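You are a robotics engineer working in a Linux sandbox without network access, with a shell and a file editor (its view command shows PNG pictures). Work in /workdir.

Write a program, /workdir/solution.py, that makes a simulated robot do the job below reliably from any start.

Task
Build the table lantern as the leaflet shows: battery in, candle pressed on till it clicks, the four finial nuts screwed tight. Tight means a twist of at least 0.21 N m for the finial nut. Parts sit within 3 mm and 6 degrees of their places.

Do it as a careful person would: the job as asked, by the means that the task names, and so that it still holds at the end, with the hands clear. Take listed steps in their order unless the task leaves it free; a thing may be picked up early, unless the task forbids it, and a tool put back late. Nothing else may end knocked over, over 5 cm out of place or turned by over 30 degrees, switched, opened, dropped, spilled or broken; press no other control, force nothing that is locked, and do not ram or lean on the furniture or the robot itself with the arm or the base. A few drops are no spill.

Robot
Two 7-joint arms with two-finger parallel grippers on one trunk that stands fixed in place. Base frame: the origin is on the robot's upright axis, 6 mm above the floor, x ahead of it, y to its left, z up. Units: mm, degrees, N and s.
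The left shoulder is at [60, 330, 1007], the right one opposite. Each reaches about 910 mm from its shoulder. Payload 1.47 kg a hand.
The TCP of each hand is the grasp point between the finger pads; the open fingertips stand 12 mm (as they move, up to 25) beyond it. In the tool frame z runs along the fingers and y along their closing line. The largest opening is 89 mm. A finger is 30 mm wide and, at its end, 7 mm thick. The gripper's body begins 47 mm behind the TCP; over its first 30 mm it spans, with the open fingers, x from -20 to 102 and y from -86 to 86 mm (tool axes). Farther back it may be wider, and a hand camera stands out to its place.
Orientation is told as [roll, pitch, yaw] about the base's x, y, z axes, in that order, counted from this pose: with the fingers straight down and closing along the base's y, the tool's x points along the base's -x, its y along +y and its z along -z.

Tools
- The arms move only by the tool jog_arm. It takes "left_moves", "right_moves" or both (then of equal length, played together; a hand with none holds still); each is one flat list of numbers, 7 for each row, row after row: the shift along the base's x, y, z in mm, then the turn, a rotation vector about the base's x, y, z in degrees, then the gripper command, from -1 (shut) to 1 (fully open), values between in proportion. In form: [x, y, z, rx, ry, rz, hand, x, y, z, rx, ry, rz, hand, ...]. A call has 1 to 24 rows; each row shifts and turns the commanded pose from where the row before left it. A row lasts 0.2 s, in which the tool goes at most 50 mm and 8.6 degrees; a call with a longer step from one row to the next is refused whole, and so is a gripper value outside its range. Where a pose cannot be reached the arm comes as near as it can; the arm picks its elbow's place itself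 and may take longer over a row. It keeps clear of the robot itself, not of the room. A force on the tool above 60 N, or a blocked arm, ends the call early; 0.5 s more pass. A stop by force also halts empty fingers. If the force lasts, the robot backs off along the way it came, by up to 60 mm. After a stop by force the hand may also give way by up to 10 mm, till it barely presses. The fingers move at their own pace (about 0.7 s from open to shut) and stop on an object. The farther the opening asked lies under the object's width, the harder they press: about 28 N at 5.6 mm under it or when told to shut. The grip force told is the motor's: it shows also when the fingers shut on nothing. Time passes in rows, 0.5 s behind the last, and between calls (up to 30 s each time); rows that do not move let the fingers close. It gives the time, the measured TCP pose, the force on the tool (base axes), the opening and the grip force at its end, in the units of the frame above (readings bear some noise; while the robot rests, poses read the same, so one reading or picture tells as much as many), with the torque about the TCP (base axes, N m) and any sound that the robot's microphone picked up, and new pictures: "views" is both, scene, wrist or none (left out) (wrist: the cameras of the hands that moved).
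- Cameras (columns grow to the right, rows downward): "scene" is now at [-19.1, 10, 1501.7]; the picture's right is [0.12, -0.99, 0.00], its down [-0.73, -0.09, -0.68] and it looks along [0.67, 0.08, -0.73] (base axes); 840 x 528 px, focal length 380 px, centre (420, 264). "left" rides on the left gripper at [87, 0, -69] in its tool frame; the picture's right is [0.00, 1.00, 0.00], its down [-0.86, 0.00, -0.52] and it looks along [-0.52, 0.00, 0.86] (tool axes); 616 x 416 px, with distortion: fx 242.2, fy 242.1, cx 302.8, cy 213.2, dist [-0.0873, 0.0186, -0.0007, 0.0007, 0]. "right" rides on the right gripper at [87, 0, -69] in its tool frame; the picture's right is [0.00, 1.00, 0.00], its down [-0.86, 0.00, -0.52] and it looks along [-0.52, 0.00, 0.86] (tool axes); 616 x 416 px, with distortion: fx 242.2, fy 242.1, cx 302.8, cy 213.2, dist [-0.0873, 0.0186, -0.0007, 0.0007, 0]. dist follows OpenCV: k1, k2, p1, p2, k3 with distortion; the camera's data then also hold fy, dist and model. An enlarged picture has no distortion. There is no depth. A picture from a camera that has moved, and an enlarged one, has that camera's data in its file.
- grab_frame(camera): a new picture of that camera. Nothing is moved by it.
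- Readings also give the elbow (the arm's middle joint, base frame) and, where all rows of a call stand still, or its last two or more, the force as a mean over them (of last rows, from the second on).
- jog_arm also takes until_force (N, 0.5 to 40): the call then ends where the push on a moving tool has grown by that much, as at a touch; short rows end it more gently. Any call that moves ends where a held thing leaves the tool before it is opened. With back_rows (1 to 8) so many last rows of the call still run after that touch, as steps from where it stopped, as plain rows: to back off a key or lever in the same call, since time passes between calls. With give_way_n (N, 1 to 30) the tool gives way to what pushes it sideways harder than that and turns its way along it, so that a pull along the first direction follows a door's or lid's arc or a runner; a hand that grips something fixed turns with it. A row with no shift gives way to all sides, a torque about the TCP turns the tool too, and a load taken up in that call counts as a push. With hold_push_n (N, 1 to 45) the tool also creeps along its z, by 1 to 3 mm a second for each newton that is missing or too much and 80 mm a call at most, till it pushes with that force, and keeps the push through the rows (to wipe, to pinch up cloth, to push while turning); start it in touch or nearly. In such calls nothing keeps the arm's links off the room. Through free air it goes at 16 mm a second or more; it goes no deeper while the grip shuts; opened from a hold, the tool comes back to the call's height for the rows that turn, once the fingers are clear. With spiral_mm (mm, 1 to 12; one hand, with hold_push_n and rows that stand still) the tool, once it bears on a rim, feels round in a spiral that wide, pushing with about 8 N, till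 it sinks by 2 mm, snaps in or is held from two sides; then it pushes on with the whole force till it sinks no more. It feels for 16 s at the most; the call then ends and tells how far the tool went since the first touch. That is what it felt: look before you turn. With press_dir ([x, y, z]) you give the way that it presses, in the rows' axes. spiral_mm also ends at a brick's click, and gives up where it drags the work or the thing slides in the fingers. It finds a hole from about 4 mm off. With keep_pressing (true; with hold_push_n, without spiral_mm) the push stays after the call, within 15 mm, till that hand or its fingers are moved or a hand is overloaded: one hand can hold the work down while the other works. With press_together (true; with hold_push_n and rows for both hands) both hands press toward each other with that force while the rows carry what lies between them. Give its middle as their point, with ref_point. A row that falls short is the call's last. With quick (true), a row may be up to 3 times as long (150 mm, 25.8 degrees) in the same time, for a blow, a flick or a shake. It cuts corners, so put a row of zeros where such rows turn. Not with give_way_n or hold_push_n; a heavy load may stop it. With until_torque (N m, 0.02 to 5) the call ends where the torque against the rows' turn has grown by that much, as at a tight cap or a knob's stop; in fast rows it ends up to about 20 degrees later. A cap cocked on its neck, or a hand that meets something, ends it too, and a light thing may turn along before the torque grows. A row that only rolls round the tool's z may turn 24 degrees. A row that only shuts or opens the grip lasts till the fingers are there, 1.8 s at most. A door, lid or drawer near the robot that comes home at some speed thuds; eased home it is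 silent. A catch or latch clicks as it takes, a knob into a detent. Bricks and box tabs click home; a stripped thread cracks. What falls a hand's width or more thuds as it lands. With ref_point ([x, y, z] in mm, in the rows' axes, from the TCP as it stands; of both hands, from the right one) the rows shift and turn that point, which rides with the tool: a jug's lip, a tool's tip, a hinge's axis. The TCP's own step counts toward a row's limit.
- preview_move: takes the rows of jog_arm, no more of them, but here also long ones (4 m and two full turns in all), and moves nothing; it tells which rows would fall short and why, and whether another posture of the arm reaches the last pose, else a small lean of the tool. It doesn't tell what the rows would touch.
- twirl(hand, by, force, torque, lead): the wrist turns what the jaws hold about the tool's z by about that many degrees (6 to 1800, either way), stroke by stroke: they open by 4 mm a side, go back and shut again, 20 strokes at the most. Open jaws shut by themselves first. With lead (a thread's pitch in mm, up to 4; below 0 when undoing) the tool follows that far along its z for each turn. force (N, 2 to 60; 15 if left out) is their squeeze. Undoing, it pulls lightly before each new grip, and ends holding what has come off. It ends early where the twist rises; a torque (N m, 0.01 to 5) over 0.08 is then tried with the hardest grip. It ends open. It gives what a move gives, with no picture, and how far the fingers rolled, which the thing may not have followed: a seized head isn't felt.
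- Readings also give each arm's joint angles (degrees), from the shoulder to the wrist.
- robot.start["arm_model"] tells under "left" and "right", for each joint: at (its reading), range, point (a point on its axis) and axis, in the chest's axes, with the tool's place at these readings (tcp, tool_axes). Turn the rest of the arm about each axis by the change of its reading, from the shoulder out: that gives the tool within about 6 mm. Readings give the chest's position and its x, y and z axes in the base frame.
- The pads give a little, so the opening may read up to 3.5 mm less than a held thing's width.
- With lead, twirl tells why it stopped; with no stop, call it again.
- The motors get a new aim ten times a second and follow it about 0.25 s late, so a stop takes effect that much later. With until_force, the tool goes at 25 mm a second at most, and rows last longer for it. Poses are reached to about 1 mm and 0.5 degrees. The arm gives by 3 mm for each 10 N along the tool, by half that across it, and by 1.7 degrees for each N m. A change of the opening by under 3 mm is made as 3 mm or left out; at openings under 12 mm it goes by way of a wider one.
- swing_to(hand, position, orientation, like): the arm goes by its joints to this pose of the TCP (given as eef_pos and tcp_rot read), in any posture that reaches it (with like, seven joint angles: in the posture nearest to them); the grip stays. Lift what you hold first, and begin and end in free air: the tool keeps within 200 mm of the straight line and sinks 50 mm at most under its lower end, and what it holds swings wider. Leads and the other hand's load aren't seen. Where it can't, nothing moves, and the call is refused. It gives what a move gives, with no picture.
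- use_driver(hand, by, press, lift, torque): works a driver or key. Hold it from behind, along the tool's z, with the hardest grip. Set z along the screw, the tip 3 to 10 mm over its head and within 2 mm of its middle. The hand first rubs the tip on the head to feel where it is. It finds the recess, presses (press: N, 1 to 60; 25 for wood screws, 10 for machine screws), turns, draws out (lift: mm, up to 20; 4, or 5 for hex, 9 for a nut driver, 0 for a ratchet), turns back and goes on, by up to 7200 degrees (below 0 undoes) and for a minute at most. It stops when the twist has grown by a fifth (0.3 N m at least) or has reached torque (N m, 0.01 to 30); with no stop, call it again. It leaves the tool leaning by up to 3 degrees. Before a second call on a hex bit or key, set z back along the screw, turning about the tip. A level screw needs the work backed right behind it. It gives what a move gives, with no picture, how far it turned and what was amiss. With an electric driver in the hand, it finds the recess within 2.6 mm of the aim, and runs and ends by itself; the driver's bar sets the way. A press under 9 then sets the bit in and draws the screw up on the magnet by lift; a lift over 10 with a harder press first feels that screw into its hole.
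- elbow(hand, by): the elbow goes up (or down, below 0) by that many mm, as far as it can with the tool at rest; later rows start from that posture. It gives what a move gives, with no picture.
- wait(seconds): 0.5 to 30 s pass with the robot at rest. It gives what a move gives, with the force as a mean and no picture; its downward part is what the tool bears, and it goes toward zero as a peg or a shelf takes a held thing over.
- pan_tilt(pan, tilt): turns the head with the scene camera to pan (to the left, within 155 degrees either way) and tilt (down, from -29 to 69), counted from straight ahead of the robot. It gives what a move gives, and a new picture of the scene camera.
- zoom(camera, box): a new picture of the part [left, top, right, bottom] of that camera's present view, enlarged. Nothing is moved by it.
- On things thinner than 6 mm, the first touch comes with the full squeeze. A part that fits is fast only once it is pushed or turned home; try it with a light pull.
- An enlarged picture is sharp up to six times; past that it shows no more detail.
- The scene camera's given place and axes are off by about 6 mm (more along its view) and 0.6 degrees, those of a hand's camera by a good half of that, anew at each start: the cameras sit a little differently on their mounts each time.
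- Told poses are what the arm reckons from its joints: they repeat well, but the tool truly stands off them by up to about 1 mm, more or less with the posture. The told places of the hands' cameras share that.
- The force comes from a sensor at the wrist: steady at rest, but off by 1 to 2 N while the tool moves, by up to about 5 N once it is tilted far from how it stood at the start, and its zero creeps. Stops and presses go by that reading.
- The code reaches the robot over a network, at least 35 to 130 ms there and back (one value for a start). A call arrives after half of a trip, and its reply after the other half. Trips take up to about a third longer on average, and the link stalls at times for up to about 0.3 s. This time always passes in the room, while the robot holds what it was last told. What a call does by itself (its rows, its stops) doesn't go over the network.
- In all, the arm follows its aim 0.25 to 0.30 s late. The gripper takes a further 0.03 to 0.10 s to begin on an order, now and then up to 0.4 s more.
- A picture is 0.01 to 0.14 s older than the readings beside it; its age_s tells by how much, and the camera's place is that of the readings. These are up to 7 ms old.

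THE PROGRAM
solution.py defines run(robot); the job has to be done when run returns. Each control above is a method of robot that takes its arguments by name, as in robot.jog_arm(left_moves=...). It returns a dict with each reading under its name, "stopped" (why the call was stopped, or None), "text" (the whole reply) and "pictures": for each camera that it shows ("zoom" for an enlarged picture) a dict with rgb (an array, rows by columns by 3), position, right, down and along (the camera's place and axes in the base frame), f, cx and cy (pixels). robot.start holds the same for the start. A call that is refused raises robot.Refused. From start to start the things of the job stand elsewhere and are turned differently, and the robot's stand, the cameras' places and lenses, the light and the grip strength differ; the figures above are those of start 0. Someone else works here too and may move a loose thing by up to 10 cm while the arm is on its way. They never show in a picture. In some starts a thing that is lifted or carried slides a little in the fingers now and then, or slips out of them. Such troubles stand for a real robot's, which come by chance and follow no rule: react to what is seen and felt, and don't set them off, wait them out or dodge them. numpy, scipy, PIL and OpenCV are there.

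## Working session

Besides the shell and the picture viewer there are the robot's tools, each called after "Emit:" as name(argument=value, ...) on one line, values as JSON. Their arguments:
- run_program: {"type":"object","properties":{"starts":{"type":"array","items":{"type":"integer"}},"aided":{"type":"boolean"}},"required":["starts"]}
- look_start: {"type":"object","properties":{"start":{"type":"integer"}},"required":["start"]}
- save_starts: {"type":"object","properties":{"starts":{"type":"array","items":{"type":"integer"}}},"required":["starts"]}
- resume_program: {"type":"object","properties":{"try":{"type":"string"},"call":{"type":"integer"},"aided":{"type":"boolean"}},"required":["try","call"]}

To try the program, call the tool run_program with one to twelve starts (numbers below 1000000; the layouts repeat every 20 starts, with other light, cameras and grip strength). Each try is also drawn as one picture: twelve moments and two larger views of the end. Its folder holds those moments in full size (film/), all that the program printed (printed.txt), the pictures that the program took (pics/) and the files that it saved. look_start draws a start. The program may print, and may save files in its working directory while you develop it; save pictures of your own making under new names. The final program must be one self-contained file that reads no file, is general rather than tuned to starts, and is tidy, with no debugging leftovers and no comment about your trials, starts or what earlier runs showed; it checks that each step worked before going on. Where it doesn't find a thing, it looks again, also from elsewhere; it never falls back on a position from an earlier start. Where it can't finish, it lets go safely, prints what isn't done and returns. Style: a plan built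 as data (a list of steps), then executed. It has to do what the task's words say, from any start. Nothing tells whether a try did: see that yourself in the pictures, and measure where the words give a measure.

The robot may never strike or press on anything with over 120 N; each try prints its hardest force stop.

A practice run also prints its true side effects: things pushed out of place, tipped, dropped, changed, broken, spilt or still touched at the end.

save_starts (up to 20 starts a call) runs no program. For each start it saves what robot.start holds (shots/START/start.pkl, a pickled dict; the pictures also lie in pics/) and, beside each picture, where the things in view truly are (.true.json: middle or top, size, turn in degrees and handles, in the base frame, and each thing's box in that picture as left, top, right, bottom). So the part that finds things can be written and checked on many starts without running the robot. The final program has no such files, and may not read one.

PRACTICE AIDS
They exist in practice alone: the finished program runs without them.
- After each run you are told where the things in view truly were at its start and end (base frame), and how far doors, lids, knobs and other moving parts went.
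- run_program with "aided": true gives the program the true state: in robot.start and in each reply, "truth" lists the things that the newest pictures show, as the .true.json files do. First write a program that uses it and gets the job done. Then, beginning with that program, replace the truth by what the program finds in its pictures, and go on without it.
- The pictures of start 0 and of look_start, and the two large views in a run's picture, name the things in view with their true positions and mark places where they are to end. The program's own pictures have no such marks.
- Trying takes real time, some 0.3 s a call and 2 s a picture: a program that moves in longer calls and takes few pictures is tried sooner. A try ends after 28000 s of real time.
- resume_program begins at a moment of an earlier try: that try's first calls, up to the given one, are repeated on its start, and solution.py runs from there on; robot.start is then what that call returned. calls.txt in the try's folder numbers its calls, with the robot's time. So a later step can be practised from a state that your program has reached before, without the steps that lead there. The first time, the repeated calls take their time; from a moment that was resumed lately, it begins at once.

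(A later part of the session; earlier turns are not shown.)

```bash
cd /workdir/dev; cat src/40_robot.py src/50_job.py
```

```text
# ---------------------------------------------------------------- the robot: hands and cameras

MARGIN = 8.0        # mm of stretch that an arm always keeps in hand
ROLL_LIMIT = 155.0
OPEN = 89.0


class Setback(Exception):
    """Something did not work; the step may be tried again."""


class Link:
    """The robot's controls, keeping the newest readings and what was heard."""

    def __init__(self, robot):
        self.robot, self.reading, self.sounds = robot, dict(robot.start), []

    def __call__(self, control, **arguments):
        try:
            reply = getattr(self.robot, control)(**arguments)
        except self.robot.Refused as refusal:
            raise Setback(f"{control} was refused: {refusal}") from refusal
        self.reading.update(reply)
        self.sounds += [str(reply["heard"])] if reply.get("heard") else []
        return reply


def fingertips(opening):
    """How far the fingertips stand beyond the TCP."""
    return np.sqrt(55 ** 2 - (opening / 2 - 8.6) ** 2) - 30


@lru_cache
def hand_shape(opening, with_camera=True):
    shape, tip, half = Shape(5), fingertips(opening), opening / 2
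    for side in (-1, 1):
        shape.block(32, 7, tip - 9, tip, 0, side * (half + 3.5)).block(32, 13.5, tip - 41, tip - 9, 0, side * (half + 6.75))
        shape.block(28, 24, -47, tip - 39, 0, side * (half + 14)).block(28, 30, -70, -35, 0, side * (40 + 0.36 * opening))
    shape.block(50, 104, -90, -47).block(63, 104, -125, -90).block(76, 104, -160, -125).block(26, 28, -122, -84, -43)
    shape.lathe([(50, -300, 1), (50, -160, 1)])
    if with_camera:
        shape.block(34, 28, -100, -67, 94).block(30, 16, -116, -90, 70).block(30, 16, -133, -107, 45)
    return shape


def pointing(yaw, lean=0.0):
    """The tool pointing down with its camera toward yaw, the fingers leaning that way by lean."""
    return turn(z=yaw) @ turn(y=-lean) @ DOWN


def heading(vector):
    return np.degrees(np.arctan2(vector[1], vector[0]))


class Hand:
    def __init__(self, link, side):
        self.link, self.side = link, side
        model = link.reading["arm_model"][side]
        joints, axis = np.array(model["point"]), np.array(model["tool_axes"][2])
        self.shoulder = joints[0] + link.reading["chest position"]
        self.length = norm(joints[3] - joints[0]) + norm(joints[5] - joints[3])
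        self.wrist_back = (model["tcp"] - joints[5]) @ axis
        self.wrist_aside = norm(np.cross(model["tcp"] - joints[5], axis))
        outside = np.sign(self.shoulder[1])
        self.parking = shift(*self.shoulder + (330, outside * 170, 90)) @ pointing(outside * 27)
        self.asked = OPEN
        self.load, self.hold, self.tare = None, None, np.zeros(3)

    @property
    def pose(self):
        pose = shift(*self.link.reading[self.side + "_eef_pos"])
        pose[:3, :3] = Rotation.from_euler("xyz", self.link.reading[self.side + "_tcp_rot"], degrees=True).as_matrix()
        return pose @ turn(y=180)

    @property
    def opening(self):
        return self.link.reading[self.side + "_grip_width"]

    @property
    def force(self):
        return np.array(self.link.reading[self.side + "_contact_force"])

    @property
    def torque(self):
        return np.array(self.link.reading[self.side + "_wrist_torque"])

    def body(self, pose=None, opening=None, with_camera=True):
        shape = hand_shape(int(round(self.opening if opening is None else opening)), with_camera)
        return Body(shape, self.pose if pose is None else pose)

    def outward(self, place):
        return heading(np.asarray(place)[:2] - self.shoulder[:2])

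    def _wrist(self, pose):
        return (pose[:3, 3] - self.shoulder) @ pose[:3, :3] - (0, 0, self.wrist_back)

    def slack(self, pose):
        """How much farther the arm could stretch at this pose."""
        wrist = self._wrist(pose)
        return self.length - np.hypot(wrist[2], norm(wrist[:2]) - self.wrist_aside)

    def roll(self, pose):
        """About the last joint's angle: 0 where the camera stands on the side away from the shoulder."""
        return heading(self._wrist(pose))

    def reaches(self, pose, margin=MARGIN):
        return self.slack(pose) >= margin and abs(self.roll(pose)) <= ROLL_LIMIT

    def eased(self, pose, pivot):
        """The pose, leaning outward about pivot (tool frame) as far as the arm needs to reach it."""
        point = carry(pose, pivot)
        axis = carry(turn(z=self.outward(point)), (0, -1, 0))
        for _ in range(60):
            if self.slack(pose) >= MARGIN - 1:
                break
            pose = shift(*point) @ turn(*axis) @ shift(*-point) @ pose
        return pose

    def jog(self, steps, **options):
        """Plays the steps as rows; returns why they were cut short, or None."""
        grip = 2 * self.asked / OPEN - 1
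        for first in range(0, len(steps), 24):
            rows = [float(value) for step in steps[first:first + 24] for value in (*step, grip)]
            reply = self.link("jog_arm", **{self.side + "_moves": rows}, **options)
            if self.load is not None:
                self.load.pose = self.pose @ self.hold
                if self.opening < self.load.kind.width - 4 and self.asked == 0:
                    raise Setback(f"the {self.load.kind.name} has slipped out of the fingers")
            if reply["stopped"] or "out of reach" in reply["text"]:
                return reply["stopped"] or "out of reach"
        return None

    def follow(self, poses, pace=45.0, **options):
        """Goes through the poses, by at most pace mm a row."""
        steps = []
        for start, end in zip([self.pose, *poses], poses):
            step = step_between(start, end)
            count = max(1, int(np.ceil(max(norm(step[:3]) / pace, norm(step[3:]) / 8.4))))
            steps += [step / count] * count
        return self.jog(steps, **options)

    def move(self, offset, pace=45.0, **options):
        return self.follow([shift(*offset) @ self.pose], pace, **options)

    def settle(self, goal, point=(0, 0, 0), tolerance=0.3):
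        """Nudges the tool till point (tool frame) stands where the goal puts it.

        The joints move in steps of about a millimetre at the tool, so tiny tilts are tried to land between them."""
        self.jog([np.zeros(6)])
        for attempt in range(8):
            miss = carry(goal, point) - carry(self.pose, point)
            if norm(miss) > 8:
                raise Setback(f"the {self.side} hand does not get to its place")
            if norm(miss[:2]) < tolerance * (1 + attempt / 12) and abs(miss[2]) < 0.9:
                break
            tilt = carry(turn(z=137 * attempt), (0.12, 0, 0)) * (attempt > 1)
            self.jog([np.r_[0.6 * miss, tilt], np.zeros(6)])

    def relax(self):
        """Gives way to what pushes the tool sideways."""
        for _ in range(4):
            push = (self.force - self.tare) * (1, 1, 0)
            if norm(push) < 1.3:
                break
            self.jog([np.r_[0.25 * push * min(1, 5 / norm(push)), 0, 0, 0], np.zeros(6)])

    def press(self, force, done=lambda: False):
        """Presses straight down, a little harder each time, till it is done or has reached the force; then eases off."""
        for _ in range(30):
            push = self.force - self.tare
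            if done() or push[2] > force or norm(self.force) > 54:
                break
            self.jog([np.r_[0.25 * push[:2], -2, 0, 0, 0], np.zeros(6)])
        log("pressed", self.force - self.tare, self.link.sounds)
        for _ in range(4):
            push = self.force - self.tare
            if push[2] > 3:
                self.jog([np.r_[push * (0.2, 0.2, 0.25), 0, 0, 0], np.zeros(6)])

    def grip(self, opening):
        if opening != self.asked:
            self.asked = opening
            self.jog([np.zeros(6)])

    def course(self, goal):
        """Poses on the straight way to the goal, rolling the way round that the wrist allows."""
        ends = []
        for pose in (self.pose, goal):
            axis = np.cross(-UP, pose[:3, 2])
            lean = axis / max(norm(axis), 1e-9) * tilt_of(pose @ DOWN)
            roll = wrap(yaw_of(turn(*-lean) @ pose) - self.outward(pose[:3, 3]))
            ends.append(np.r_[pose[:3, 3], lean, roll])
        span = ends[1] - ends[0]
        count = int(np.ceil(max(norm(span[:3]) / 40, (norm(span[3:6]) + abs(span[6])) / 7.5, 1)))
        return [shift(*row[:3]) @ turn(*row[3:6]) @ pointing(row[6] + self.outward(row[:3]))
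                for row in np.linspace(*ends, count + 1)]

    def cross(self, goal, things, headroom=18.0):
        """Goes up, across and down to the goal, clear of the things, with what it holds; tells whether it got there."""
        course = self.course(goal)
        tops = [carry(thing.pose, thing.shape.skin[::3]) for thing in things if thing is not self.load]
        tops = np.concatenate(tops + [np.zeros((1, 3))])
        moving = self.body().shape.skin[::4]
        pivot = np.zeros(3)
        if self.load is not None:
            moving, pivot = np.r_[moving, carry(self.hold, self.load.shape.skin[::3])], self.hold[:3, 3]
        floor = cKDTree(tops[:, :2])
        height = -np.inf
        for pose in course:
            points = carry(pose, moving)
            pairs = cKDTree(points[:, :2]).sparse_distance_matrix(floor, 30, output_type="ndarray")
            if len(pairs):
                height = max(height, pose[2, 3] + (tops[pairs["j"], 2] - points[pairs["i"], 2]).max() + headroom)
        raised = [shift(z=max(0, height - pose[2, 3])) @ pose for pose in course]
        way = [*stretch(course[0], raised[0]), *raised[1:], *stretch(raised[-1], goal)]
        stopped = self.follow([self.eased(pose, pivot) for pose in way[:-1]] + [goal])
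        if stopped not in (None, "out of reach"):
            raise Setback(f"the {self.side} hand was stopped on its way: {stopped}")
        return norm(step_between(self.pose, goal)) < 5

    def travel(self, goal, things):
        """Goes to the goal; where a joint comes to its end, it unfolds the arm at the side and tries anew."""
        if not self.cross(goal, things):
            self.cross(self.parking, things)
            self.park()
            if not self.cross(goal, things):
                raise Setback(f"the {self.side} hand does not get to its place")

    def park(self):
        """Swings to the side, out of the head camera's way, and into the arm's usual posture."""
        angles = Rotation.from_matrix((self.parking @ turn(y=180))[:3, :3]).as_euler("xyz", degrees=True)
        self.link("swing_to", hand=self.side, position=self.parking[:3, 3].tolist(), orientation=angles.tolist(),
                  like=[-27, -15, 0, 110, 0, 85, 0])


def stretch(start, end, pace=40.0):
    """Poses on the straight way after start, up to end; none where the two are the same."""
    step = step_between(start, end)
    count = int(np.ceil(norm(step[:3]) / pace - 1e-6))
    return [stepped(start, step * (index + 1) / count) for index in range(count)]


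class Camera:
    def __init__(self, link, name, hand=None):
        self.link, self.name, self.hand = link, name, hand
        self.mount = Unknown(spread=(3, 3, 3, 0.35, 0.35, 0.35) if hand else (5, 5, 8, 0.6, 0.6, 0.6))
        self.note(link.reading["pictures"][name])

    def note(self, picture):
        self.focal, self.centre = picture["f"], np.array([picture["cx"], picture["cy"]])
        self.size = np.array(np.shape(picture["rgb"])[1::-1])
        self.bend = picture.get("dist", (0, 0))[:2]
        self.seat = inv(self.hand.pose) @ camera_pose(picture) if self.hand else camera_pose(picture)

    def view(self, points, screens, margin=8.0):
        """An enlarged picture of the points, with margin mm around them."""
        pose = (self.hand.pose @ self.seat if self.hand else self.seat) @ self.mount.pose
        seen = carry(inv(pose), points)
        depth = np.maximum(seen[:, 2:], 30)
        flat = np.clip(np.r_[seen[:, :2] - margin, seen[:, :2] + margin] / np.r_[depth, depth], -1.3, 1.3)
        square = (flat ** 2).sum(1, keepdims=True)
        pixels = self.centre + self.focal * flat * (1 + self.bend[0] * square + self.bend[1] * square ** 2)
        pixels = np.clip(pixels, 0, self.size)
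        half = self.size / 2 * np.clip((np.ptp(pixels, axis=0) / self.size).max(), 1 / 6, 0.9)
        middle = np.clip((pixels.min(0) + pixels.max(0)) / 2, half, self.size - half)
        reply = self.link("zoom", camera=self.name, box=np.r_[middle - half, middle + half].tolist())
        return View(reply["pictures"]["zoom"], self.mount, screens)
# ---------------------------------------------------------------- what is known about the table

SEEN, CLEARLY_SEEN = 0.45, 0.6          # least support for a thing to count as seen
STANDING = (5, 5, 0.5, 0, 0, 5)         # spread of a thing that stands at a known height
SAG = (0.4, 0.4, 0.4, 0.05, 0.05, 0.05)  # spread of a hand's camera about its told pose
TABLE_SEARCH = upright(700, 0, 740)     # middle of the room in which the kit is first looked for
EDGE = Shape(4).line((0, -110, 0), (0, 110, 0))


class Job:
    def __init__(self, robot):
        self.link = Link(robot)
        self.hands = {side: Hand(self.link, side) for side in ("left", "right")}
        self.cameras = {side: Camera(self.link, side, hand) for side, hand in self.hands.items()}
        self.cameras["scene"] = Camera(self.link, "scene")
        self.lantern, self.stores, self.loose = None, {}, []
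        self.table, self.edge, self.workplace = None, None, None
        self.busy = None

    def things(self, but=None):
        return [thing for thing in (self.lantern, *self.stores.values(), *self.loose) if thing not in (None, but)]

    def use(self, side):
        """The hand on this side, with the other one out of its way."""
        if self.busy not in (None, side):
            self.rest()
        self.busy = side
        return self.hands[side]

    def rest(self):
        if self.busy:
            hand = self.hands[self.busy]
            hand.cross(hand.parking, self.things())
            hand.park()
            self.busy = None

    def look(self, camera, points, margin=8.0):
        screens = [hand.body(with_camera=side != camera) for side, hand in self.hands.items() if side in (camera, self.busy)]
        return self.cameras[camera].view(np.reshape(points, (-1, 3)), screens, margin)

    def look_from(self, hand, target, distance, yaw, lean):
        """Brings the hand's camera to look at the target from this distance."""
        camera = self.cameras[hand.side].seat
        pose = pointing(yaw, lean)
        pose = shift(*(target - carry(pose @ camera, (0, 0, distance)))) @ pose
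        hand.travel(hand.eased(pose, camera[:3, 3]), self.things())
        self.link("wait", seconds=0.5)


def level(pose):
    return upright(*pose[:3, 3], yaw_of(pose))


def discover(job, shape, name):
    """Finds a large thing anywhere on the table with the head camera."""
    scene = job.cameras["scene"]
    for pan, swing in ((0, 30), (15, 90), (-15, 180)):
        if pan:
            scene.note(job.link("pan_tilt", pan=pan, tilt=48)["pictures"]["scene"])
        middle = TABLE_SEARCH if job.table is None else upright(*TABLE_SEARCH[:2, 3], job.table)
        view = job.look("scene", carry(middle, [(250 * i, 580 * j, 0) for i, j in CORNERS]))
        poses = [middle @ turn(z=yaw) for yaw in range(-swing, swing + 1, 6)]
        for _, pose in search(view, shape, poses, (240, 540), 6, keep=3):
            body = Body(shape, pose)
            if track([job.look("scene", body.corners, 20)], body, [], 12, 6, (5, 5, 2, 0, 0, 5)) > SEEN:
                return body
    raise Setback(f"the {name} was not found")


def survey(job):
    """Finds the base, the tray, the rack and the table's near edge."""
    for hand in job.hands.values():
        hand.park()
    job.cameras["scene"].note(job.link("pan_tilt", pan=0, tilt=48)["pictures"]["scene"])
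    job.lantern = base = discover(job, BASE, "base")
    hand = job.use("left")
    from_head = job.look("scene", base.corners, 20)
    hand.travel(shift(*(base.place + (-200, 60, 330))) @ pointing(-20, 45), [])
    job.look_from(hand, base.place + 60 * UP, 400, hand.outward(base.place), 50)
    from_hand = job.look("left", base.corners, 40)
    before = base.pose
    if track([from_hand], base, [], 45, 4, (9, 9, 15, 0, 0, 5), rises=(-20, -10, 0, 10, 20)) < SEEN:
        raise Setback("the hand's camera does not see the base")
    from_head.mount.pose = inv(from_head.told) @ shift(*base.place - before[:3, 3]) @ from_head.pose
    fit([from_hand, from_head], [base.expect((3, 3, 3, 0, 0, 2))], cameras=[job.cameras["scene"]])
    job.table = base.place[2]
    job.edge = find_edge(job, hand)
    job.rest()
    for store, shape in (("tray", TRAY), ("rack", RACK)):
        job.stores[store] = discover(job, stocked(store, shape), store)


def find_edge(job, hand):
    """The table's near edge: the first long line on the way from the base to the robot."""
    for back in (270, 340):
        edge = upright(job.lantern.place[0] - back, job.lantern.place[1] / 2, job.table)
        job.look_from(hand, edge[:3, 3], 400, 0, 10)
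        view = job.look(hand.side, carry(edge, [(110 * i, 120 * j, 0) for i, j in CORNERS]))
        lines = search(view, EDGE, [edge @ turn(z=yaw) for yaw in range(-12, 13)], (100, 0.5), 2, keep=8)
        lines = [pose for score, pose in lines if score > 0.6]
        if lines:
            return max(lines, key=lambda pose: pose[0, 3])
    raise Setback("the table's edge was not found")


def find_lantern(job, camera=None):
    """Brings the lantern's pose up to date, wherever it has gone."""
    lantern, before, trials = job.lantern, job.lantern.pose, []
    for reach, swing in ((12, 6), (36, 18), (130, 45)):
        lantern.pose = before
        views = [job.look(name, lantern.corners, reach) for name in ("scene", camera) if name]
        trials.append((track(views, lantern, job.things(), reach, swing, STANDING), lantern.pose))
        agreed = len(trials) > 1 and norm(step_between(trials[-2][1], lantern.pose)) < 3
        if trials[-1][0] > (SEEN if agreed else CLEARLY_SEEN):
            break
    share, lantern.pose = max(trials, key=lambda trial: trial[0])
    if share < SEEN:
        lantern.pose = before
        raise Setback("the lantern was not found")


# ---------------------------------------------------------------- drawing the base within reach

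TRAIL = 0.0042      # degrees by which the base swings round for each mm of pull and mm of lever


def choose_workplace(job):
    """Near the table's edge, between the arms and clear of the tray and the rack."""
    places = []
    for y in range(-40, 101, 5):
        x = max(carry(job.edge, (0, y + side - job.edge[1, 3], 0))[0] for side in (-75, 75)) + 82
        pose = upright(max(x, 560), y, job.table)
        room = min(Body(BASE, pose).gap(job.stores.values(), 40), 40)
        places.append((room - abs(y - 20) / 2, pose))
    return max(places, key=lambda place: place[0])[1]


def rod_grasp(job, rod, pull):
    """A hand and a pose from which to pinch this rod low down and pull it; lower than that, the base won't tip."""
    options = []
    for side, yaw, lean in itertools.product(job.hands, range(-45, 46, 15), (62, 68)):
        hand = job.hands[side]
        pose = shift(*rod) @ pointing(yaw, lean) @ shift(z=-10)
        back = carry(turn(z=yaw), (-55, 0, 15))
        stations = [shift(*offset) @ pose for offset in (0 * back, back, pull, pull + back)]
        if all(hand.reaches(station) for station in stations):
            room = min(hand.body(station, 35).gap(job.things(job.lantern), 25) for station in stations)
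            room = min(room, hand.body(pose, 35).gap([job.lantern], 25) + 15)
            options.append((room + 6 * (side == job.busy) - abs(yaw) / 15 - lean / 6, room, side, pose, back))
    _, room, side, pose, back = max(options, key=lambda option: option[0], default=(0, 0, None, None, None))
    if room < 5:
        raise Setback("no hand can get at the base")
    return job.use(side), pose, back


def draw_base(job):
    """Walks the base to the workplace, pulling its two near rods in turn."""
    job.workplace = choose_workplace(job)
    lantern, height = job.lantern, 70
    for _ in range(24):
        find_lantern(job, job.busy)
        square = upright(*lantern.place, wrap(yaw_of(lantern.pose), 90))
        near = [(-ROD, ROD, height), (-ROD, -ROD, height)]
        rods = carry(square, near)
        lags = (carry(job.workplace, near) - rods) * (1, 1, 0)
        first, second = np.argsort(-norm(lags, axis=1))
        if norm(lags[first]) < 10:
            job.rest()
            return
        pull = lags[first] * min(1, 1 - (norm(lags[second]) - 36) / norm(lags[first]))
        hand, pose, back = rod_grasp(job, rods[first], pull)
        hand.grip(35)
        if norm(hand.pose[:3, 3] - pose[:3, 3]) < 160 and hand.pose[0, 3] < pose[0, 3] - 20:
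            hand.follow([shift(*back) @ pose], 25)
        else:
            hand.travel(shift(*back) @ pose, job.things())
        if hand.follow([pose], 12, until_force=5):
            height = min(height + 4, 82)
        else:
            hand.grip(0)
            if 3 < hand.opening < 9:
                hand.move(pull, 10)
                swing = TRAIL * np.cross(rods[first] - lantern.place, pull)[2]
                lantern.pose = shift(*rods[first] + pull) @ turn(z=swing) @ shift(*-rods[first]) @ lantern.pose
            hand.grip(35)
        hand.move(back, 20)
    raise Setback("the base does not come to the workplace")


def calibrate(job):
    """Learns how the three cameras sit on their mounts from several views of the base, the tray and the rack."""
    lantern, views = job.lantern, []
    for side, store in (("left", "tray"), ("right", "rack")):
        hand, camera, whole, own = job.use(side), job.cameras[side], job.stores[store], []
        job.look_from(hand, whole.place + 30 * UP, 380, hand.outward(whole.place), 25)
        of_store = job.look(side, whole.corners, 20)
        for roll, lean, distance in ((-100, 8, 290), (100, 8, 290), (0, 8, 290), (0, 60, 330)):
            job.look_from(hand, lantern.place + 70 * UP, distance, hand.outward(lantern.place) + roll, lean)
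            sag = Unknown(spread=SAG)
            for points in (lantern.corners, lantern.corners[::2]):
                own.append(job.look(side, points))
                own[-1].sag = sag
        fit(own, [lantern.expect((4, 4, 4, 0, 0, 2))], job.things(), slack=6, cameras=[camera])
        if support(own, lantern) < SEEN:
            camera.mount.pose = np.eye(4)
            job.rest()
            find_lantern(job)
            raise Setback("the base is not where it was")
        whole.pose = upright(*whole.place[:2], lantern.place[2], yaw_of(whole.pose))
        if track([of_store], whole, [lantern], 16, 2, STANDING) < SEEN:
            raise Setback(f"the {store} is not where it was")
        of_store.sag.expect(SAG)
        views += [*own, of_store]
    job.rest()
    bodies = [lantern, *job.stores.values()]
    from_head = [job.look("scene", body.corners, 15) for body in bodies]
    fit(from_head, [body.expect((0,) * 6) for body in bodies], slack=8, cameras=[job.cameras["scene"]])
    fit(views + from_head, [body.expect((2, 2, 1, 0, 0, 1)) for body in bodies], slack=2, cameras=job.cameras.values())
    job.table = lantern.place[2]
    job.stores = {"tray": Body(TRAY, job.stores["tray"].pose), "rack": Body(RACK, job.stores["rack"].pose)}
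    job.loose = [Part(kind, job.stores[kind.store].pose @ home) for kind in KINDS for home in kind.homes]
```

```bash
cd /workdir/dev; cat src/60_take.py src/70_seat.py
```

```text
# ---------------------------------------------------------------- choosing a grip and taking a part

@dataclass
class Way:
    """How a part is handled: its pose in the tool frame, and how it is turned when taken and when put."""
    hold: np.ndarray
    take: np.ndarray
    put: np.ndarray = None
    fall: float = 0.0


def hold_for(kind, grip, lean):
    middle = (kind.tips + kind.shoulder) / 2
    depth = (middle - kind.tips - 16 * np.sin(np.radians(lean))) / np.cos(np.radians(lean))
    return inv(shift(*grip, middle) @ pointing(0, lean) @ shift(z=depth - fingertips(kind.width)))


def turns_of(kind):
    return [turn(z=angle) for angle in range(0, 360, 360 // (kind.fold or 12))]


def merit(job, part, tool, rise=0.0):
    """How well the part's hand can stand at this pose and rise from it; None where it cannot."""
    hand, things = job.hands[part.kind.hand], job.things(part)
    top = shift(z=rise) @ tool
    if not (hand.reaches(tool) and hand.reaches(top)):
        return None
    room = hand.body(shift(z=8) @ tool, part.kind.gape).gap(things, 10)
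    if room < 4 or hand.body(tool, part.kind.gape).gap(things, 2) < 1.2:
        return None
    return 3 * room + min(hand.slack(tool), hand.slack(top), 25) - abs(hand.roll(tool)) / 10


def best_of(options):
    """The option of the highest merit among (merit, option) pairs, or None."""
    return max((pair for pair in options if pair[0] is not None), key=lambda pair: pair[0], default=(None, None))[1]


def best_take(job, part, hold, pose):
    """Boards sit loosely in their slots, so the hand may tip them a little toward itself."""
    for tips in ((0,), (-3, 3), (-6, 6)) if part.kind.store == "rack" else ((0,),):
        takes = [spin @ turn(x=tip) for spin in turns_of(part.kind) for tip in tips]
        take = best_of((merit(job, part, pose @ take @ inv(hold), 12), take) for take in takes)
        if take is not None:
            return take
    return None


def best_put(job, part, hold, seat):
    kind, hand = part.kind, job.hands[part.kind.hand]
    for fall in np.arange(0, kind.fall + 1, 5):
        tools = [(job.lantern.pose @ seat @ put @ shift(z=fall + 3 * (fall > 0)) @ inv(hold), put) for put in turns_of(kind)]
        put = best_of((merit(job, part, shift(z=-3 * (fall > 0)) @ tool, kind.gates[0] + 6 - fall), put) for tool, put in tools)
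        if put is not None:
            return put, fall + 3 * (fall > 0)
    return None, 0


def plan_way(job, part, seat, pose):
    """A way to take the part at this pose and to seat it, or None."""
    for lean, grip in itertools.product(part.kind.leans, part.kind.grips):
        hold = hold_for(part.kind, grip, lean)
        put, fall = best_put(job, part, hold, seat)
        take = None if put is None else best_take(job, part, hold, pose)
        if take is not None:
            return Way(hold, take, put, fall)
    return None


def free_spots(job, part):
    """Empty places in the part's store, the nearest first."""
    kind, store = part.kind, job.stores[part.kind.store]
    spots = [store.pose @ home for home in kind.homes]
    if kind.store == "tray":
        inset = TRAY.corners[-1, :2] - kind.shape.corners[-1, :2] - 4
        spots += [store.pose @ shift(x, y, PLATE) for x in np.arange(-inset[0], inset[0], 12) for y in np.arange(-inset[1], inset[1], 12)]
    others = [other for other in job.loose if other is not part]
    for spot in sorted(spots, key=lambda spot: norm(spot[:3, 3] - part.place)):
        if Body(kind.shape, spot).gap(others, 9) >= 8:
            yield spot


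def plan_nearer(job, part, seat):
    """A way to take the part with a leaning hand and to stand it where it can be gripped for its seat."""
    for lean, grip in itertools.product(range(0, 31, 5), part.kind.grips):
        hold = hold_for(part.kind, grip, lean)
        take = best_take(job, part, hold, level(part.pose))
        for spot in free_spots(job, part) if take is not None else ():
            put = best_of((merit(job, part, spot @ put @ inv(hold), 12), put) for put in turns_of(part.kind))
            hand = job.hands[part.kind.hand]
            if put is not None and hand.slack(spot @ inv(hold_for(part.kind, grip, 0))) > MARGIN + 12 and plan_way(job, part, seat, spot):
                return Way(hold, take, spot @ put)
    raise Setback(f"no grip was found for the {part.kind.name}")


def sight_loose(job, hand, part):
    """Looks at a waiting part from above; tells whether it is about where it was thought to be."""
    kind, before = part.kind, part.pose
    view = job.look(hand.side, part.corners, 10)
    spread = (4, 4, 0.4, 3 * (kind.store == "rack"), 0, 5 * (kind.fold > 0))
    part.pose = level(before)
    if track([view], part, job.things(), 8, 5 * (kind.fold > 0), spread) > SEEN:
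        return True
    part.pose = before
    return False


def take(job, part, way):
    """Picks the part up."""
    kind, hand = part.kind, job.use(part.kind.hand)
    over = shift(z=kind.shape.corners[-1, 2] - kind.tips + 20)
    hand.grip(kind.gape)
    hand.travel(hand.eased(level(part.pose) @ way.take @ over @ inv(way.hold), way.hold[:3, 3]), job.things())
    job.link("wait", seconds=0.5)
    if not sight_loose(job, hand, part):
        raise Setback(f"the {kind.name} is not where it was")
    pose = level(part.pose) @ way.take
    tool = pose @ inv(way.hold)
    if hand.follow([pose @ over @ shift(z=-14) @ inv(way.hold), tool], 5, until_force=5):
        hand.move(over[:3, 3])
        raise Setback(f"the fingers met something above the {kind.name}")
    hand.settle(tool, tolerance=0.5)
    hand.grip(0)
    if not kind.width - 4 < hand.opening < kind.width + 2:
        hand.grip(kind.gape)
        hand.move(over[:3, 3])
        raise Setback(f"the fingers did not close on the {kind.name}")
    job.loose.remove(part)
    hand.load, hand.hold = part, inv(hand.pose) @ pose
    hand.hold[1, 3] = way.hold[1, 3]
    hand.move(14 * pose[:3, 2], 5)


def let_go(hand):
    part, hand.load = hand.load, None
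    hand.grip(part.kind.gape)
    return part


def stand_down(job, hand, spot):
    """Stands the held part on a free spot."""
    hand.travel(hand.eased(shift(z=16) @ spot @ inv(hand.hold), hand.hold[:3, 3]), job.things())
    hand.follow([shift(z=2) @ spot @ inv(hand.hold)], 4, until_force=4)
    hand.move((0, 0, -5), 1, until_force=3)
    part = let_go(hand)
    part.pose = upright(*part.place[:2], spot[2, 3], yaw_of(part.pose))
    job.loose.insert(0, part)


def fetch(job, kind, seat):
    """Takes a part of this kind in a grip that suits the seat; returns the way."""
    for _ in range(3):
        parts = [part for part in job.loose if part.kind is kind]
        for part in parts:
            way = plan_way(job, part, seat, level(part.pose))
            if way:
                take(job, part, way)
                return way
        way = plan_nearer(job, parts[0], seat)
        take(job, parts[0], way)
        stand_down(job, job.hands[kind.hand], way.put)
    raise Setback(f"the {kind.name} stays out of reach")
# ---------------------------------------------------------------- seating a part

TIGHT = 0.21        # N m
SNUG = 0.29         # N m, the twist aimed at
FIRM = 48.0         # N, enough for any push fit
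LOOPS = (1.0, 1.5, 2.0, 1.2, 2.5, 1.5, 3.0)     # radii with which a blocked part feels for its way


def sight_load(job, hand, seat, close):
    """Measures the held part and the lantern in the same two pictures; from close by, only the mouth of the guide counts."""
    part, lantern = hand.load, job.lantern
    job.link("wait", seconds=0.5)
    part.pose = hand.pose @ hand.hold
    mouth = carry(seat @ shift(z=part.kind.gates[0]), part.shape.corners[::2])
    around = np.r_[part.corners, carry(lantern.pose, mouth)]
    views = [job.look(hand.side, np.r_[around[:8:2], around[8:]] if close else around, 14), job.look("scene", around, 30)]
    views[1].sag.expect((0.7, 0.7, 0.7, 0, 0, 0))
    free = 0.3 if close else 1.0
    part.expect(free * np.array([2, 2, 2, 1.5, 1.5, 1.5 * (part.kind.fold > 0)]))
    lantern.expect((1, 1, 0.6, 0, 0, 0.4))
    fit(views, [part, lantern], job.loose, slack=1.5 if close else 3)
    if close:
        near = Body(lantern.shape.between(mouth.min(0) - 20, mouth.max(0) + 20), lantern.pose, (1, 1, 1, 0, 0, 0.3))
        fit(views, [part, near], job.loose, slack=1.2)
        lantern.pose = near.pose
    hand.hold = inv(hand.pose) @ part.pose


def height_over(job, part, seat):
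    return (inv(job.lantern.pose @ seat) @ part.pose)[2, 3]


def tool_over(job, hand, seat, height):
    """The tool's pose that holds its load this high over the seat."""
    return hand.eased(job.lantern.pose @ seat @ shift(z=height) @ inv(hand.hold), hand.hold[:3, 3])


def bring_over(job, hand, seat):
    """Sets the held part exactly over the mouth of its guide."""
    kind = hand.load.kind
    clear = job.lantern.shape.corners[-1, 2] + 18 - seat[2, 3]
    hand.travel(tool_over(job, hand, seat, clear), job.things())
    sight_load(job, hand, seat, close=False)
    if hand.follow([tool_over(job, hand, seat, height) for height in np.linspace(clear, kind.gates[0] + 14, 5)], 5, until_force=5):
        raise Setback(f"the {kind.name} met something on its way down")
    sight_load(job, hand, seat, close=True)
    goal = tool_over(job, hand, seat, kind.gates[0] + 2.5)
    hand.follow([goal], 4)
    hand.settle(goal, hand.hold[:3, 3])
    hand.tare = hand.force
    log("aimed", to_vector(inv(job.lantern.pose @ seat) @ hand.load.pose))


def wriggle(hand, radius, guided):
    """Presses lightly and leads the held part's foot round a small loop; a guided part is swayed about the grip."""
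    start, foot = hand.pose, hand.load.place
    size = norm(hand.load.shape.corners[-1, :2])
    poses = []
    for index in range(11):
        offset = carry(turn(z=45 * index + 100 * radius), (radius * (0 < index < 10), 0, 0))
        twist = min(30 * radius / size, 2.5) * np.sin(0.4 * np.pi * index) * (hand.load.kind.fold > 0)
        sway = np.degrees(np.cross(offset, UP) / (start[2, 3] - foot[2])) if guided else np.zeros(3)
        poses.append(stepped(start, np.r_[offset * (not guided) - 2 * UP, sway + twist * UP]))
    hand.follow(poses)


def lower(job, hand, seat, goal, beyond=0.0):
    """Lowers the held part to the goal's height over its seat, slowly at each gate, feeling for the way where it is blocked."""
    part, blocked_at, tries = hand.load, np.inf, 0
    while True:
        hand.relax()
        height, steps = height_over(job, part, seat), []
        while height > goal - beyond or not steps:
            pace = 1 if any(-2 < height - gate < 8 for gate in (*part.kind.gates, 0)) else min(5, max(1, height - goal))
            steps.append(np.r_[0, 0, -pace, 0, 0, 0])
            height -= pace
        hand.jog(steps, until_force=3.5)
        height = height_over(job, part, seat)
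        log("lower", goal, to_vector(inv(job.lantern.pose @ seat) @ part.pose), hand.force - hand.tare)
        if height < max(goal + 2, part.kind.fall):
            return
        blocked_at, tries = height, 0 if height < blocked_at - 2 else tries + 1
        if tries == len(LOOPS):
            raise Setback(f"the {part.kind.name} does not go in")
        hand.relax()
        wriggle(hand, LOOPS[tries], guided=part.kind is POST and height < 60)


def press_on_top(job, hand, part, seat, opening, top, done=lambda: False):
    """Lets the part go and presses on it, top mm above its underside, with the fingertips."""
    let_go(hand)
    touch = job.lantern.pose @ seat @ shift(z=top) @ pointing(yaw_of(inv(job.lantern.pose @ seat) @ hand.pose))
    touch = hand.eased(touch @ shift(z=-fingertips(opening)), (0, 0, fingertips(opening)))
    hand.follow([shift(z=10) @ touch], 10)
    hand.grip(opening)
    hand.settle(shift(z=10) @ touch, tolerance=0.6)
    hand.tare = hand.force
    hand.move((0, 0, -13), 1.5, until_force=4)
    log("touched", hand.pose[2, 3] - touch[2, 3])
    hand.press(FIRM, done)
    log("after", hand.pose[2, 3] - touch[2, 3])
    hand.move((0, 0, 8), 4)


def set_home(job, hand, seat, fall):
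    """Guides the part down to its seat, or as far as the hand can follow it."""
    lower(job, hand, seat, fall, beyond=0 if fall else 4)


def push_home(job, hand, seat, fall):
    """Starts the battery in its tight ring and presses it down."""
    hand.move((0, 0, -5), 1, until_force=3)
    hand.press(14)
    log("pushed", to_vector(inv(job.lantern.pose @ seat) @ hand.load.pose))
    press_on_top(job, hand, hand.load, seat, opening=0, top=21)


def click_home(job, hand, seat, fall):
    """Presses the candle on till it clicks."""
    part, sounds = hand.load, job.link.sounds
    lower(job, hand, seat, 2, beyond=2)
    sounds.clear()
    hand.press(22, lambda: sounds)
    if not sounds:
        press_on_top(job, hand, part, seat, opening=20, top=55, done=lambda: sounds)
    if not sounds:
        raise Setback("the candle does not click")


def twist(hand, brisk):
    """Turns the nut on with the hardest grip, at last by small steps; returns the most that it has borne."""
    axis, back = hand.pose[:3, 2], min(hand.roll(hand.pose) - 30, 0)
    hand.jog([np.r_[0, 0, 0, back / 10 * axis]] * 10 + [np.zeros(6)])
    tare, twists = hand.torque[2], [0.0]
    hand.grip(0)
    hand.relax()
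    hand.jog([np.r_[0, 0, 0, 23 * axis]] * 4 * brisk)
    while len(twists) < 17 and sum(twists[-2:]) / 2 < SNUG:
        hand.jog([np.r_[0, 0, 0, 3 * axis], np.zeros(6), np.zeros(6)])
        twists.append(hand.torque[2] - tare)
    log("twists", np.array(twists))
    hand.grip(NUT.gape)
    return max(twists)


def screw_home(job, hand, seat, fall):
    """Runs the nut down its thread and tightens it. Where the pads slip early, brisk strokes take it further."""
    lower(job, hand, seat, NUT.gates[0] - 4, beyond=4)
    hand.load, hand.asked = None, NUT.gape
    for _ in range(3):
        if job.link("twirl", hand=hand.side, by=1800, force=20, torque=0.12, lead=1.0)["stopped"]:
            break
    most = twist(hand, brisk=False)
    for stroke in range(6):
        if most >= (SNUG if stroke < 2 else TIGHT + 0.02):
            return
        most = max(most, twist(hand, brisk=True))
    if most < TIGHT:
        raise Setback("the nut does not get tight")


def check_seated(job, hand, part, seat):
    """Looks from above whether the part sits on its seat."""
    lantern = job.lantern
    clear = lantern.place[2] + max(lantern.shape.corners[-1, 2], seat[2, 3] + part.shape.corners[-1, 2]) + 45
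    hand.follow([hand.eased(pose, (0, 0, 0)) for pose in stretch(hand.pose, shift(z=max(clear - hand.pose[2, 3], 10)) @ hand.pose)])
    job.link("wait", seconds=0.5)
    part.pose = lantern.pose @ seat
    views = [job.look(name, part.corners, 30) for name in (hand.side, "scene")]
    views[1].sag.expect((0.7, 0.7, 0.7, 0, 0, 0))
    fit(views, [part.expect((1, 1, 3, 1, 1, 2 * (part.kind.fold > 0))), lantern.expect((1, 1, 0.6, 0, 0, 0.4))], slack=3)
    log("seated", part.kind.name, to_vector(inv(lantern.pose @ seat) @ part.pose), support(views, part, [lantern]))


def mount(job, kind, index, finish):
    """Fetches a part, seats it and checks it."""
    seat = kind.seats[index]
    way = fetch(job, kind, seat)
    hand = job.hands[kind.hand]
    part = hand.load
    bring_over(job, hand, seat @ way.put)
    finish(job, hand, seat @ way.put, way.fall)
    if hand.load is not None:
        let_go(hand)
    check_seated(job, hand, part, seat)
    job.lantern.shape = Shape().include(job.lantern.shape).include(kind.shape, seat)
```

```bash
cd /workdir/dev; cat src/90_plan.py t_dev.py build.py res.sh c_stats.py
```

```text
# ---------------------------------------------------------------- the plan

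@dataclass
class Step:
    name: str
    action: callable
    arguments: tuple = ()


PLAN = [
    Step("find the kit", survey),
    Step("draw the base within reach", draw_base),
    Step("calibrate the cameras", calibrate),
    Step("battery in", mount, (BATTERY, 0, push_home)),
    Step("candle pressed on", mount, (CANDLE, 0, click_home)),
    *(Step(f"post {index + 1}", mount, (POST, index, set_home)) for index in range(4)),
    *(Step(f"skirt board {index + 1}", mount, (SKIRT, index, set_home)) for index in range(4)),
    *(Step(f"lattice panel {index + 1}", mount, (PANEL, index, set_home)) for index in range(4)),
    Step("top frame", mount, (FRAME, 0, set_home)),
    *(Step(f"finial nut {index + 1} tight", mount, (NUT, index, screw_home)) for index in range(4)),
    Step("roof", mount, (ROOF, 0, set_home)),
    Step("hands clear", Job.rest),
]
ATTEMPTS = 3


def perform(job, step):
    for _ in range(ATTEMPTS):
        try:
            step.action(job, *step.arguments)
            return True
        except Setback as setback:
            print(f"{step.name}: {setback}")
    return False


def execute(job, plan):
    for index, step in enumerate(plan):
        if not perform(job, step):
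            print("Not done:", "; ".join(left.name for left in plan[index:]))
            return
    print("The lantern is built.")


def run(robot):
    execute(Job(robot), PLAN)
# ======== development wrapper (not part of the final program)
import builtins as _bi, pickle as _pk, time as _time, sys as _sys, os as _os, io as _io, traceback as _tb
np.set_printoptions(precision=2,suppress=True,linewidth=200)
_CFG={}
_N=[0]; _LOG=[None]; _JOB=[None]; _PICS=[True]
def log(*a):
    _bi.print("[%d]"%_N[0],*a,file=_LOG[0] or _sys.stdout,flush=True)
class _Rec:
    def __init__(s,robot):
        s.r=robot; s.start=robot.start; s.Refused=robot.Refused; s.f=open('rec.pkl','wb'); s.dump('start',{},robot.start)
    def dump(s,name,kw,r):
        r=dict(r)
        if 'pictures' in r:
            r['pictures']={k:{**v,'rgb':cv2.imencode('.png',np.asarray(v['rgb']),[cv2.IMWRITE_PNG_COMPRESSION,1])[1]} for k,v in r['pictures'].items()}
        _pk.dump((name,kw,r),s.f); s.f.flush()
    def __getattr__(s,name):
        def call(**kw):
            _N[0]+=1
            try: r=getattr(s.r,name)(**kw)
            except s.Refused as e:
                s.dump(name,kw,{'refused':str(e)}); log('REFUSED',name,e); raise
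            s.dump(name,kw,r); _note(name,kw,r); return r
        return call
def _note(name,kw,r):
    if name in ('zoom','grab_frame','pan_tilt'): return
    side=kw.get('hand') or ('left' if 'left_moves' in kw else 'right' if 'right_moves' in kw else (_JOB[0].busy if _JOB[0] else None) or 'left')
    extra=[l for l in r.get('text','').split('\n') if not l.startswith(('t:','left_','right_','chest','head','left joints','right joints'))and l.strip()]
    m=np.reshape(kw.get(side+'_moves',np.zeros(7)),(-1,7))
    log('  .',name[:5],side[0],len(m),m[:,:3].sum(0).round(1),{k:v for k,v in kw.items() if 'moves' not in k and k not in('hand','like','position','orientation')} or '','t',r['t'],r[side+'_eef_pos'],r[side+'_tcp_rot'],'F',r[side+'_contact_force'],'w',r[side+'_grip_width'],' | '.join(extra).replace("stopped in row","STOP").replace("the force on the tool changed by as much as was asked; the commanded pose now lies","")[:600])
def _overlay(view,bodies,others):
    im=cv2.resize((255*(view.rgb/255.)**0.7).astype(np.uint8),None,fx=1.5,fy=1.5,interpolation=cv2.INTER_CUBIC)
    for b,c in zip(bodies,itertools.cycle([(0,255,0),(0,200,255),(255,0,255)])):
        for u,v in view.pixels(carry(b.pose,view.visible(b,[*bodies,*others])[:,:3])):
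            cv2.circle(im,(int(round(((u+.5)*1.5-.5)*16)),int(round(((v+.5)*1.5-.5)*16))),14,c,-1,cv2.LINE_AA,4)
    return im
def _dump(tag,views,bodies,others):
    if not _PICS[0]: return
    ims=[_overlay(v,bodies,others) for v in views[:3]]; h=max(i.shape[0] for i in ims)
    cv2.imwrite('dbg_%04d_%s.jpg'%(_N[0],tag),np.concatenate([np.pad(i,((0,h-len(i)),(0,0),(0,0))) for i in ims],1)[...,::-1],[cv2.IMWRITE_JPEG_QUALITY,88])
def _name(b): return b.kind.name.split()[-1] if hasattr(b,'kind') else 'lantern' if _JOB[0] and b is _JOB[0].lantern else 'body'
_depth=[0]; _track=track; _fit=fit; _perform=perform
def track(views,body,others,*a,**k):
    _depth[0]+=1; before=body.pose
    try: s=_track(views,body,others,*a,**k)
    finally: _depth[0]-=1
    log('track',_name(body),a[:2],'sup %.2f'%s,to_vector(body.pose),'moved',to_vector(inv(before)@body.pose)); _dump('track',views,[body],others); return s
def fit(views,bodies,others=(),**k):
    before=[b.pose for b in bodies]; _fit(views,bodies,others,**k)
    if _depth[0]==0:
        for b,p in zip(bodies,before): log('fit',_name(b),'sup',np.array([support([v],b,[*bodies,*others],0) for v in views[:4]]),to_vector(b.pose),'moved',to_vector(inv(p)@b.pose))
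        for c in k.get('cameras',()): log('   mount',c.name,to_vector(c.mount.pose))
        _dump('fit',views,bodies,others)
class _P(_pk.Pickler):
    def persistent_id(s,o):
        if isinstance(o,Link): return 'link'
        if isinstance(o,Kind): return 'kind:'+o.name
        if isinstance(o,type) and globals().get(o.__name__) is o and o.__module__==Job.__module__: return 'class:'+o.__name__
class _U(_pk.Unpickler):
    def persistent_load(s,i):
        return s.link if i=='link' else [k for k in KINDS if k.name==i[5:]][0] if i.startswith('kind:') else globals()[i[6:]]
def perform(job,step):
    i=PLAN.index(step) if step in PLAN else -1
    with open('state_%02d.pkl'%i,'wb') as f: _P(f).dump((_N[0],job))
    log('STEP',i,step.name,'t',job.link.reading['t'],'cpu %.0f'%_time.process_time(),'real %.0f'%(_time.time()-_T0))
    return _perform(job,step)
def print(*a): log('SAY',*a); _sys.stdout.write(' '.join(map(str,a))[:150]+'\n')
def _restore(robot,path):
    u=_U(open(path,'rb')); u.link=Link(robot); _N[0],job=u.load(); return job
def _main(robot,cfg):
    global _T0
    _T0=_time.time(); first=0
    if cfg.get('state'): job=_restore(robot,cfg['state']); first=int(cfg['state'][-6:-4])
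    else: job=Job(robot)
    _JOB[0]=job
    if cfg.get('pre'): cfg['pre'](job)
    execute(job,[s for i,s in enumerate(PLAN) if first<=i<cfg.get('until',99) and i not in cfg.get('skip',())])
    if cfg.get('post'): cfg['post'](job)
    log('END t',job.link.reading['t'],'cpu %.0f'%_time.process_time(),'real %.0f'%(_time.time()-_T0))
def run(robot):
    cv2.setNumThreads(1); _LOG[0]=open('log.txt','w'); _pk.dump({k:v for k,v in _CFG.items() if not callable(v)},open('cfg.pkl','wb'))
    try: _main(_Rec(robot),_CFG)
    except Exception: log(_tb.format_exc()); _sys.stdout.write(_tb.format_exc()[-500:])
"""python3 build.py [tail.py ...]: concatenates src/* (and dev tails) into solution.py"""
import glob,sys,os
here=os.path.dirname(os.path.abspath(__file__))
parts=[open(f).read().strip('\n') for f in sorted(glob.glob(here+'/src/*.py'))]
parts+=[open(os.path.join(here,f)).read().strip('\n') for f in sys.argv[1:]]
open(here+'/../solution.py','w').write('\n\n\n'.join(parts)+'\n')
compile(open(here+'/../solution.py').read(),'solution.py','exec')
print('built',sum(p.count('\n')+3 for p in parts),'lines')
#!/bin/bash
# res.sh RUN STEP [extra python]: builds solution.py to resume at that step's saved state; prints try and call
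d=$(ls -d /workdir/runs/$1*); s=$(printf '%s/state_%02d.pkl' $d $2)
printf '_CFG.update(state="%s")\n%s\n' "$s" "$3" > /workdir/dev/c.py
cd /workdir/dev; python3 build.py t_dev.py c.py; echo $(basename $d) $(grep "STEP $2 " $d/log.txt | head -1)
_p0=perform
def perform(job,step):
    global ATTEMPTS
    i=PLAN.index(step); ATTEMPTS=3 if i<3 else 1
    ok=_p0(job,step)
    if not ok and i>=3:
        job.link('wait',seconds=1.0)
        for n in ('scene',job.busy or 'left'): job.link('grab_frame',camera=n)
        h=job.hands[job.busy or 'left']
        if h.opening>3 and h.load is not None: return False
        h.load=None; h.grip(30); job.rest(); job.look('scene',carry(TABLE_SEARCH,[(250*i,500*j,0) for i,j in CORNERS]))
        return True
    return ok
def _short(job,hand,seat,fall):
    lower(job, hand, seat, NUT.gates[0] - 4, beyond=4)
for _s in PLAN[19:22]: _s.arguments=(*_s.arguments[:2],_short)
```

Emit:
resume_program(try="030_start14", call=668, aided=true)

```text
start 14: the program ran to its end; ended at 1204 s after 90 calls; force stops 0; side effects: none; picture: runs/031_start14/film.png
truly, at the start (base frame, mm): lantern base middle [781.0, 46.0, 839.0], turned -85.0 degrees; lantern battery middle [771.0, 344.0, 765.0], turned -90.0 degrees; grooved post middle [615.0, 300.0, 825.0], turned -90.0 degrees; skirt board middle [572.0, -169.0, 773.0], turned -84.0 degrees; lattice panel middle [585.0, -292.0, 804.0], turned -84.0 degrees; grooved post middle [615.0, 235.0, 825.0], turned -90.0 degrees; skirt board middle [622.0, -164.0, 773.0], turned -84.0 degrees; lattice panel middle [635.0, -287.0, 804.0], turned -84.0 degrees; grooved post middle [550.0, 300.0, 825.0], turned -90.0 degrees; skirt board middle [672.0, -158.0, 773.0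], turned -84.0 degrees; lattice panel middle [685.0, -282.0, 804.0], turned -84.0 degrees; grooved post middle [550.0, 235.0, 825.0], turned -90.0 degrees; skirt board middle [721.0, -153.0, 773.0], turned -84.0 degrees; lattice panel middle [734.0, -277.0, 804.0], turned -84.0 degrees; top frame middle [596.0, 408.0, 768.0], turned -90.0 degrees; lantern roof middle [746.0, 431.0, 777.0], turned -90.0 degrees
truly, at the end (base frame, mm): lantern base middle [581.0, 29.0, 839.0], turned -86.0 degrees; grooved post middle [526.0, 78.0, 841.0], turned -88.0 degrees; grooved post middle [532.0, -26.0, 841.0], turned -86.0 degrees; lattice panel middle [579.0, 81.0, 860.0], turned 4.0 degrees; grooved post middle [630.0, 84.0, 841.0], turned -86.0 degrees; skirt board middle [584.0, -22.0, 793.0], turned 4.0 degrees; lattice panel middle [585.0, -23.0, 860.0], turned 4.0 degrees; grooved post middle [636.0, -19.0, 841.0], turned -87.0 degrees; skirt board middle [529.0, 26.0, 793.0], turned -86.0 degrees; lattice panel middle [529.0, 26.0, 860.0], turned 94.0 degrees; top frame middle [582.0, 30.0, 916.0], turned -86.0 degrees; lantern roof middle [746.0, 431.0, 777.0], turned -90.0 degrees; finial nut middle [636.0, -19.0, 935.0], turned -131.0 degrees; finial nut middle [755.0, 274.0, 769.0], turned -90.0 degrees; finial nut middle [755.0, 214.0, 769.0], turned -90.0 degrees; panel rack middle [654.0, -223.0, 756.0], turned -84.0 degrees
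The lantern is built.
```

```bash
cd /workdir; grep -v '\] *\. ' runs/031_start14/log.txt | cut -c1-220; grep twists runs/030_start14/log.txt | cut -c1-200
```

```text
[649] start {'base': -86.0} [639.2 -21.  950.5]
[652] w 14.8
[653] touch 15.700000000000045
[673] pushed 12.600000000000023 [-2.1  2.  38.8] 14.8 -0.020000000000000004
[674] X 0 -65.9 0.12 [-1.3  1.7 38.9] 14.8  []
[675] X 1 -70.8 0.15 [-0.4  0.2 38.8] 14.8  []
[677] X 2 -75.7 0.15 [-1.2  0.5 38.9] 14.8 {'base': -86.0} []
[678] X 3 -80.8 0.11 [ 2.  -1.4 38.4] 14.8  []
[679] X 4 -85.8 0.11 [ 2.2 -2.  38.4] 14.8  []
[681] X 5 -91.0 0.08 [ 1.9 -2.3 38.4] 14.8 {'base': -86.0} []
[682] X 6 -95.9 0.15 [ 0.8 -2.1 38.8] 14.3  []
[683] X 7 -100.7 0.13 [-0.7 -1.3 39.4] 14.8  []
[685] X 8 -105.7 0.15 [ 1.4 -2.7 38.8] 14.8 {'base': -86.0} []
[686] X 9 -110.9 0.11 [ 1.4 -2.7 38.8] 14.8  []
[687] X 10 -116.0 0.11 [-2.  -2.5 39.5] 14.8  []
[689] X 11 -120.7 0.11 [-2.2 -2.9 39.6] 14.8 {'base': -86.0} []
[692] {'base': -86.0}
[697] w 23.2
[698] touch 0.6000000000000227
[717] pushed -3.7999999999999545 [-2.2  2.9 38.2] 23.2 -0.019999999999999997
[718] X 0 -65.6 0.24 [-0.3  1.6 37.6] 23.5  []
[719] X 1 -70.8 0.25 [ 1.1  0.4 36.8] 23.5  []
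[721] X 2 -75.7 0.3 [ 4.1 -2.4 36.1] 23.5 {'base': -86.0} []
[722] X 3 -81.0 0.17 [ 4.2 -1.9 36.1] 23.5  []
[723] X 4 -86.1 0.24 [ 6.3 -3.6 35.6] 23.2  []
[725] X 5 -90.7 0.35 [ 7.2 -5.3 35.1] 22.7 {'base': -86.0} []
[726] X 6 -95.9 0.22 [ 7.4 -4.8 34.7] 22.7  []
[727] X 7 -101.0 0.24 [ 7.1 -4.6 34.8] 22.7  []
[729] X 8 -105.9 0.27 [ 7.3 -4.7 34.7] 22.7 {'base': -86.0} []
[730] X 9 -110.5 0.35 [ 7.4 -5.2 34.8] 23.2  []
[731] X 10 -115.8 0.3 [ 9.6 -6.7 35.5] 23.5  []
[733] X 11 -120.7 0.23 [ 7.5 -5.2 36.4] 23.5 {'base': -86.0} []
[736] {'base': -86.0}
[736] SAY The lantern is built.
[736] END t 1204.1 cpu 2 real 311
[687] twists [0.   0.13 0.13 0.16 0.13 0.18 0.15 0.2  0.15 0.14 0.06 0.06 0.07 0.06 0.04 0.07 0.07]
[707] twists [0.   0.09 0.15 0.16 0.12 0.14 0.12 0.17 0.15 0.13 0.13 0.07 0.04 0.02 0.07 0.08 0.09]
[729] twists [0.   0.09 0.16 0.19 0.17 0.18 0.15 0.16 0.18 0.2  0.07 0.09 0.08 0.04 0.07 0.07 0.08]
[749] twists [0.   0.06 0.06 0.2  0.16 0.16 0.13 0.16 0.17 0.13 0.15 0.08 0.04 0.02 0.03 0.07 0.05]
[769] twists [0.   0.03 0.12 0.16 0.13 0.14 0.13 0.14 0.15 0.16 0.14 0.12 0.08 0.02 0.04 0.08 0.06]
[789] twists [0.   0.02 0.07 0.19 0.14 0.13 0.09 0.11 0.15 0.15 0.13 0.08 0.03 0.03 0.01 0.05 0.03]
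[809] twists [ 0.   -0.02  0.06  0.15  0.16  0.15  0.15  0.18  0.17  0.18  0.15  0.1   0.05  0.04  0.05  0.06  0.08]
```

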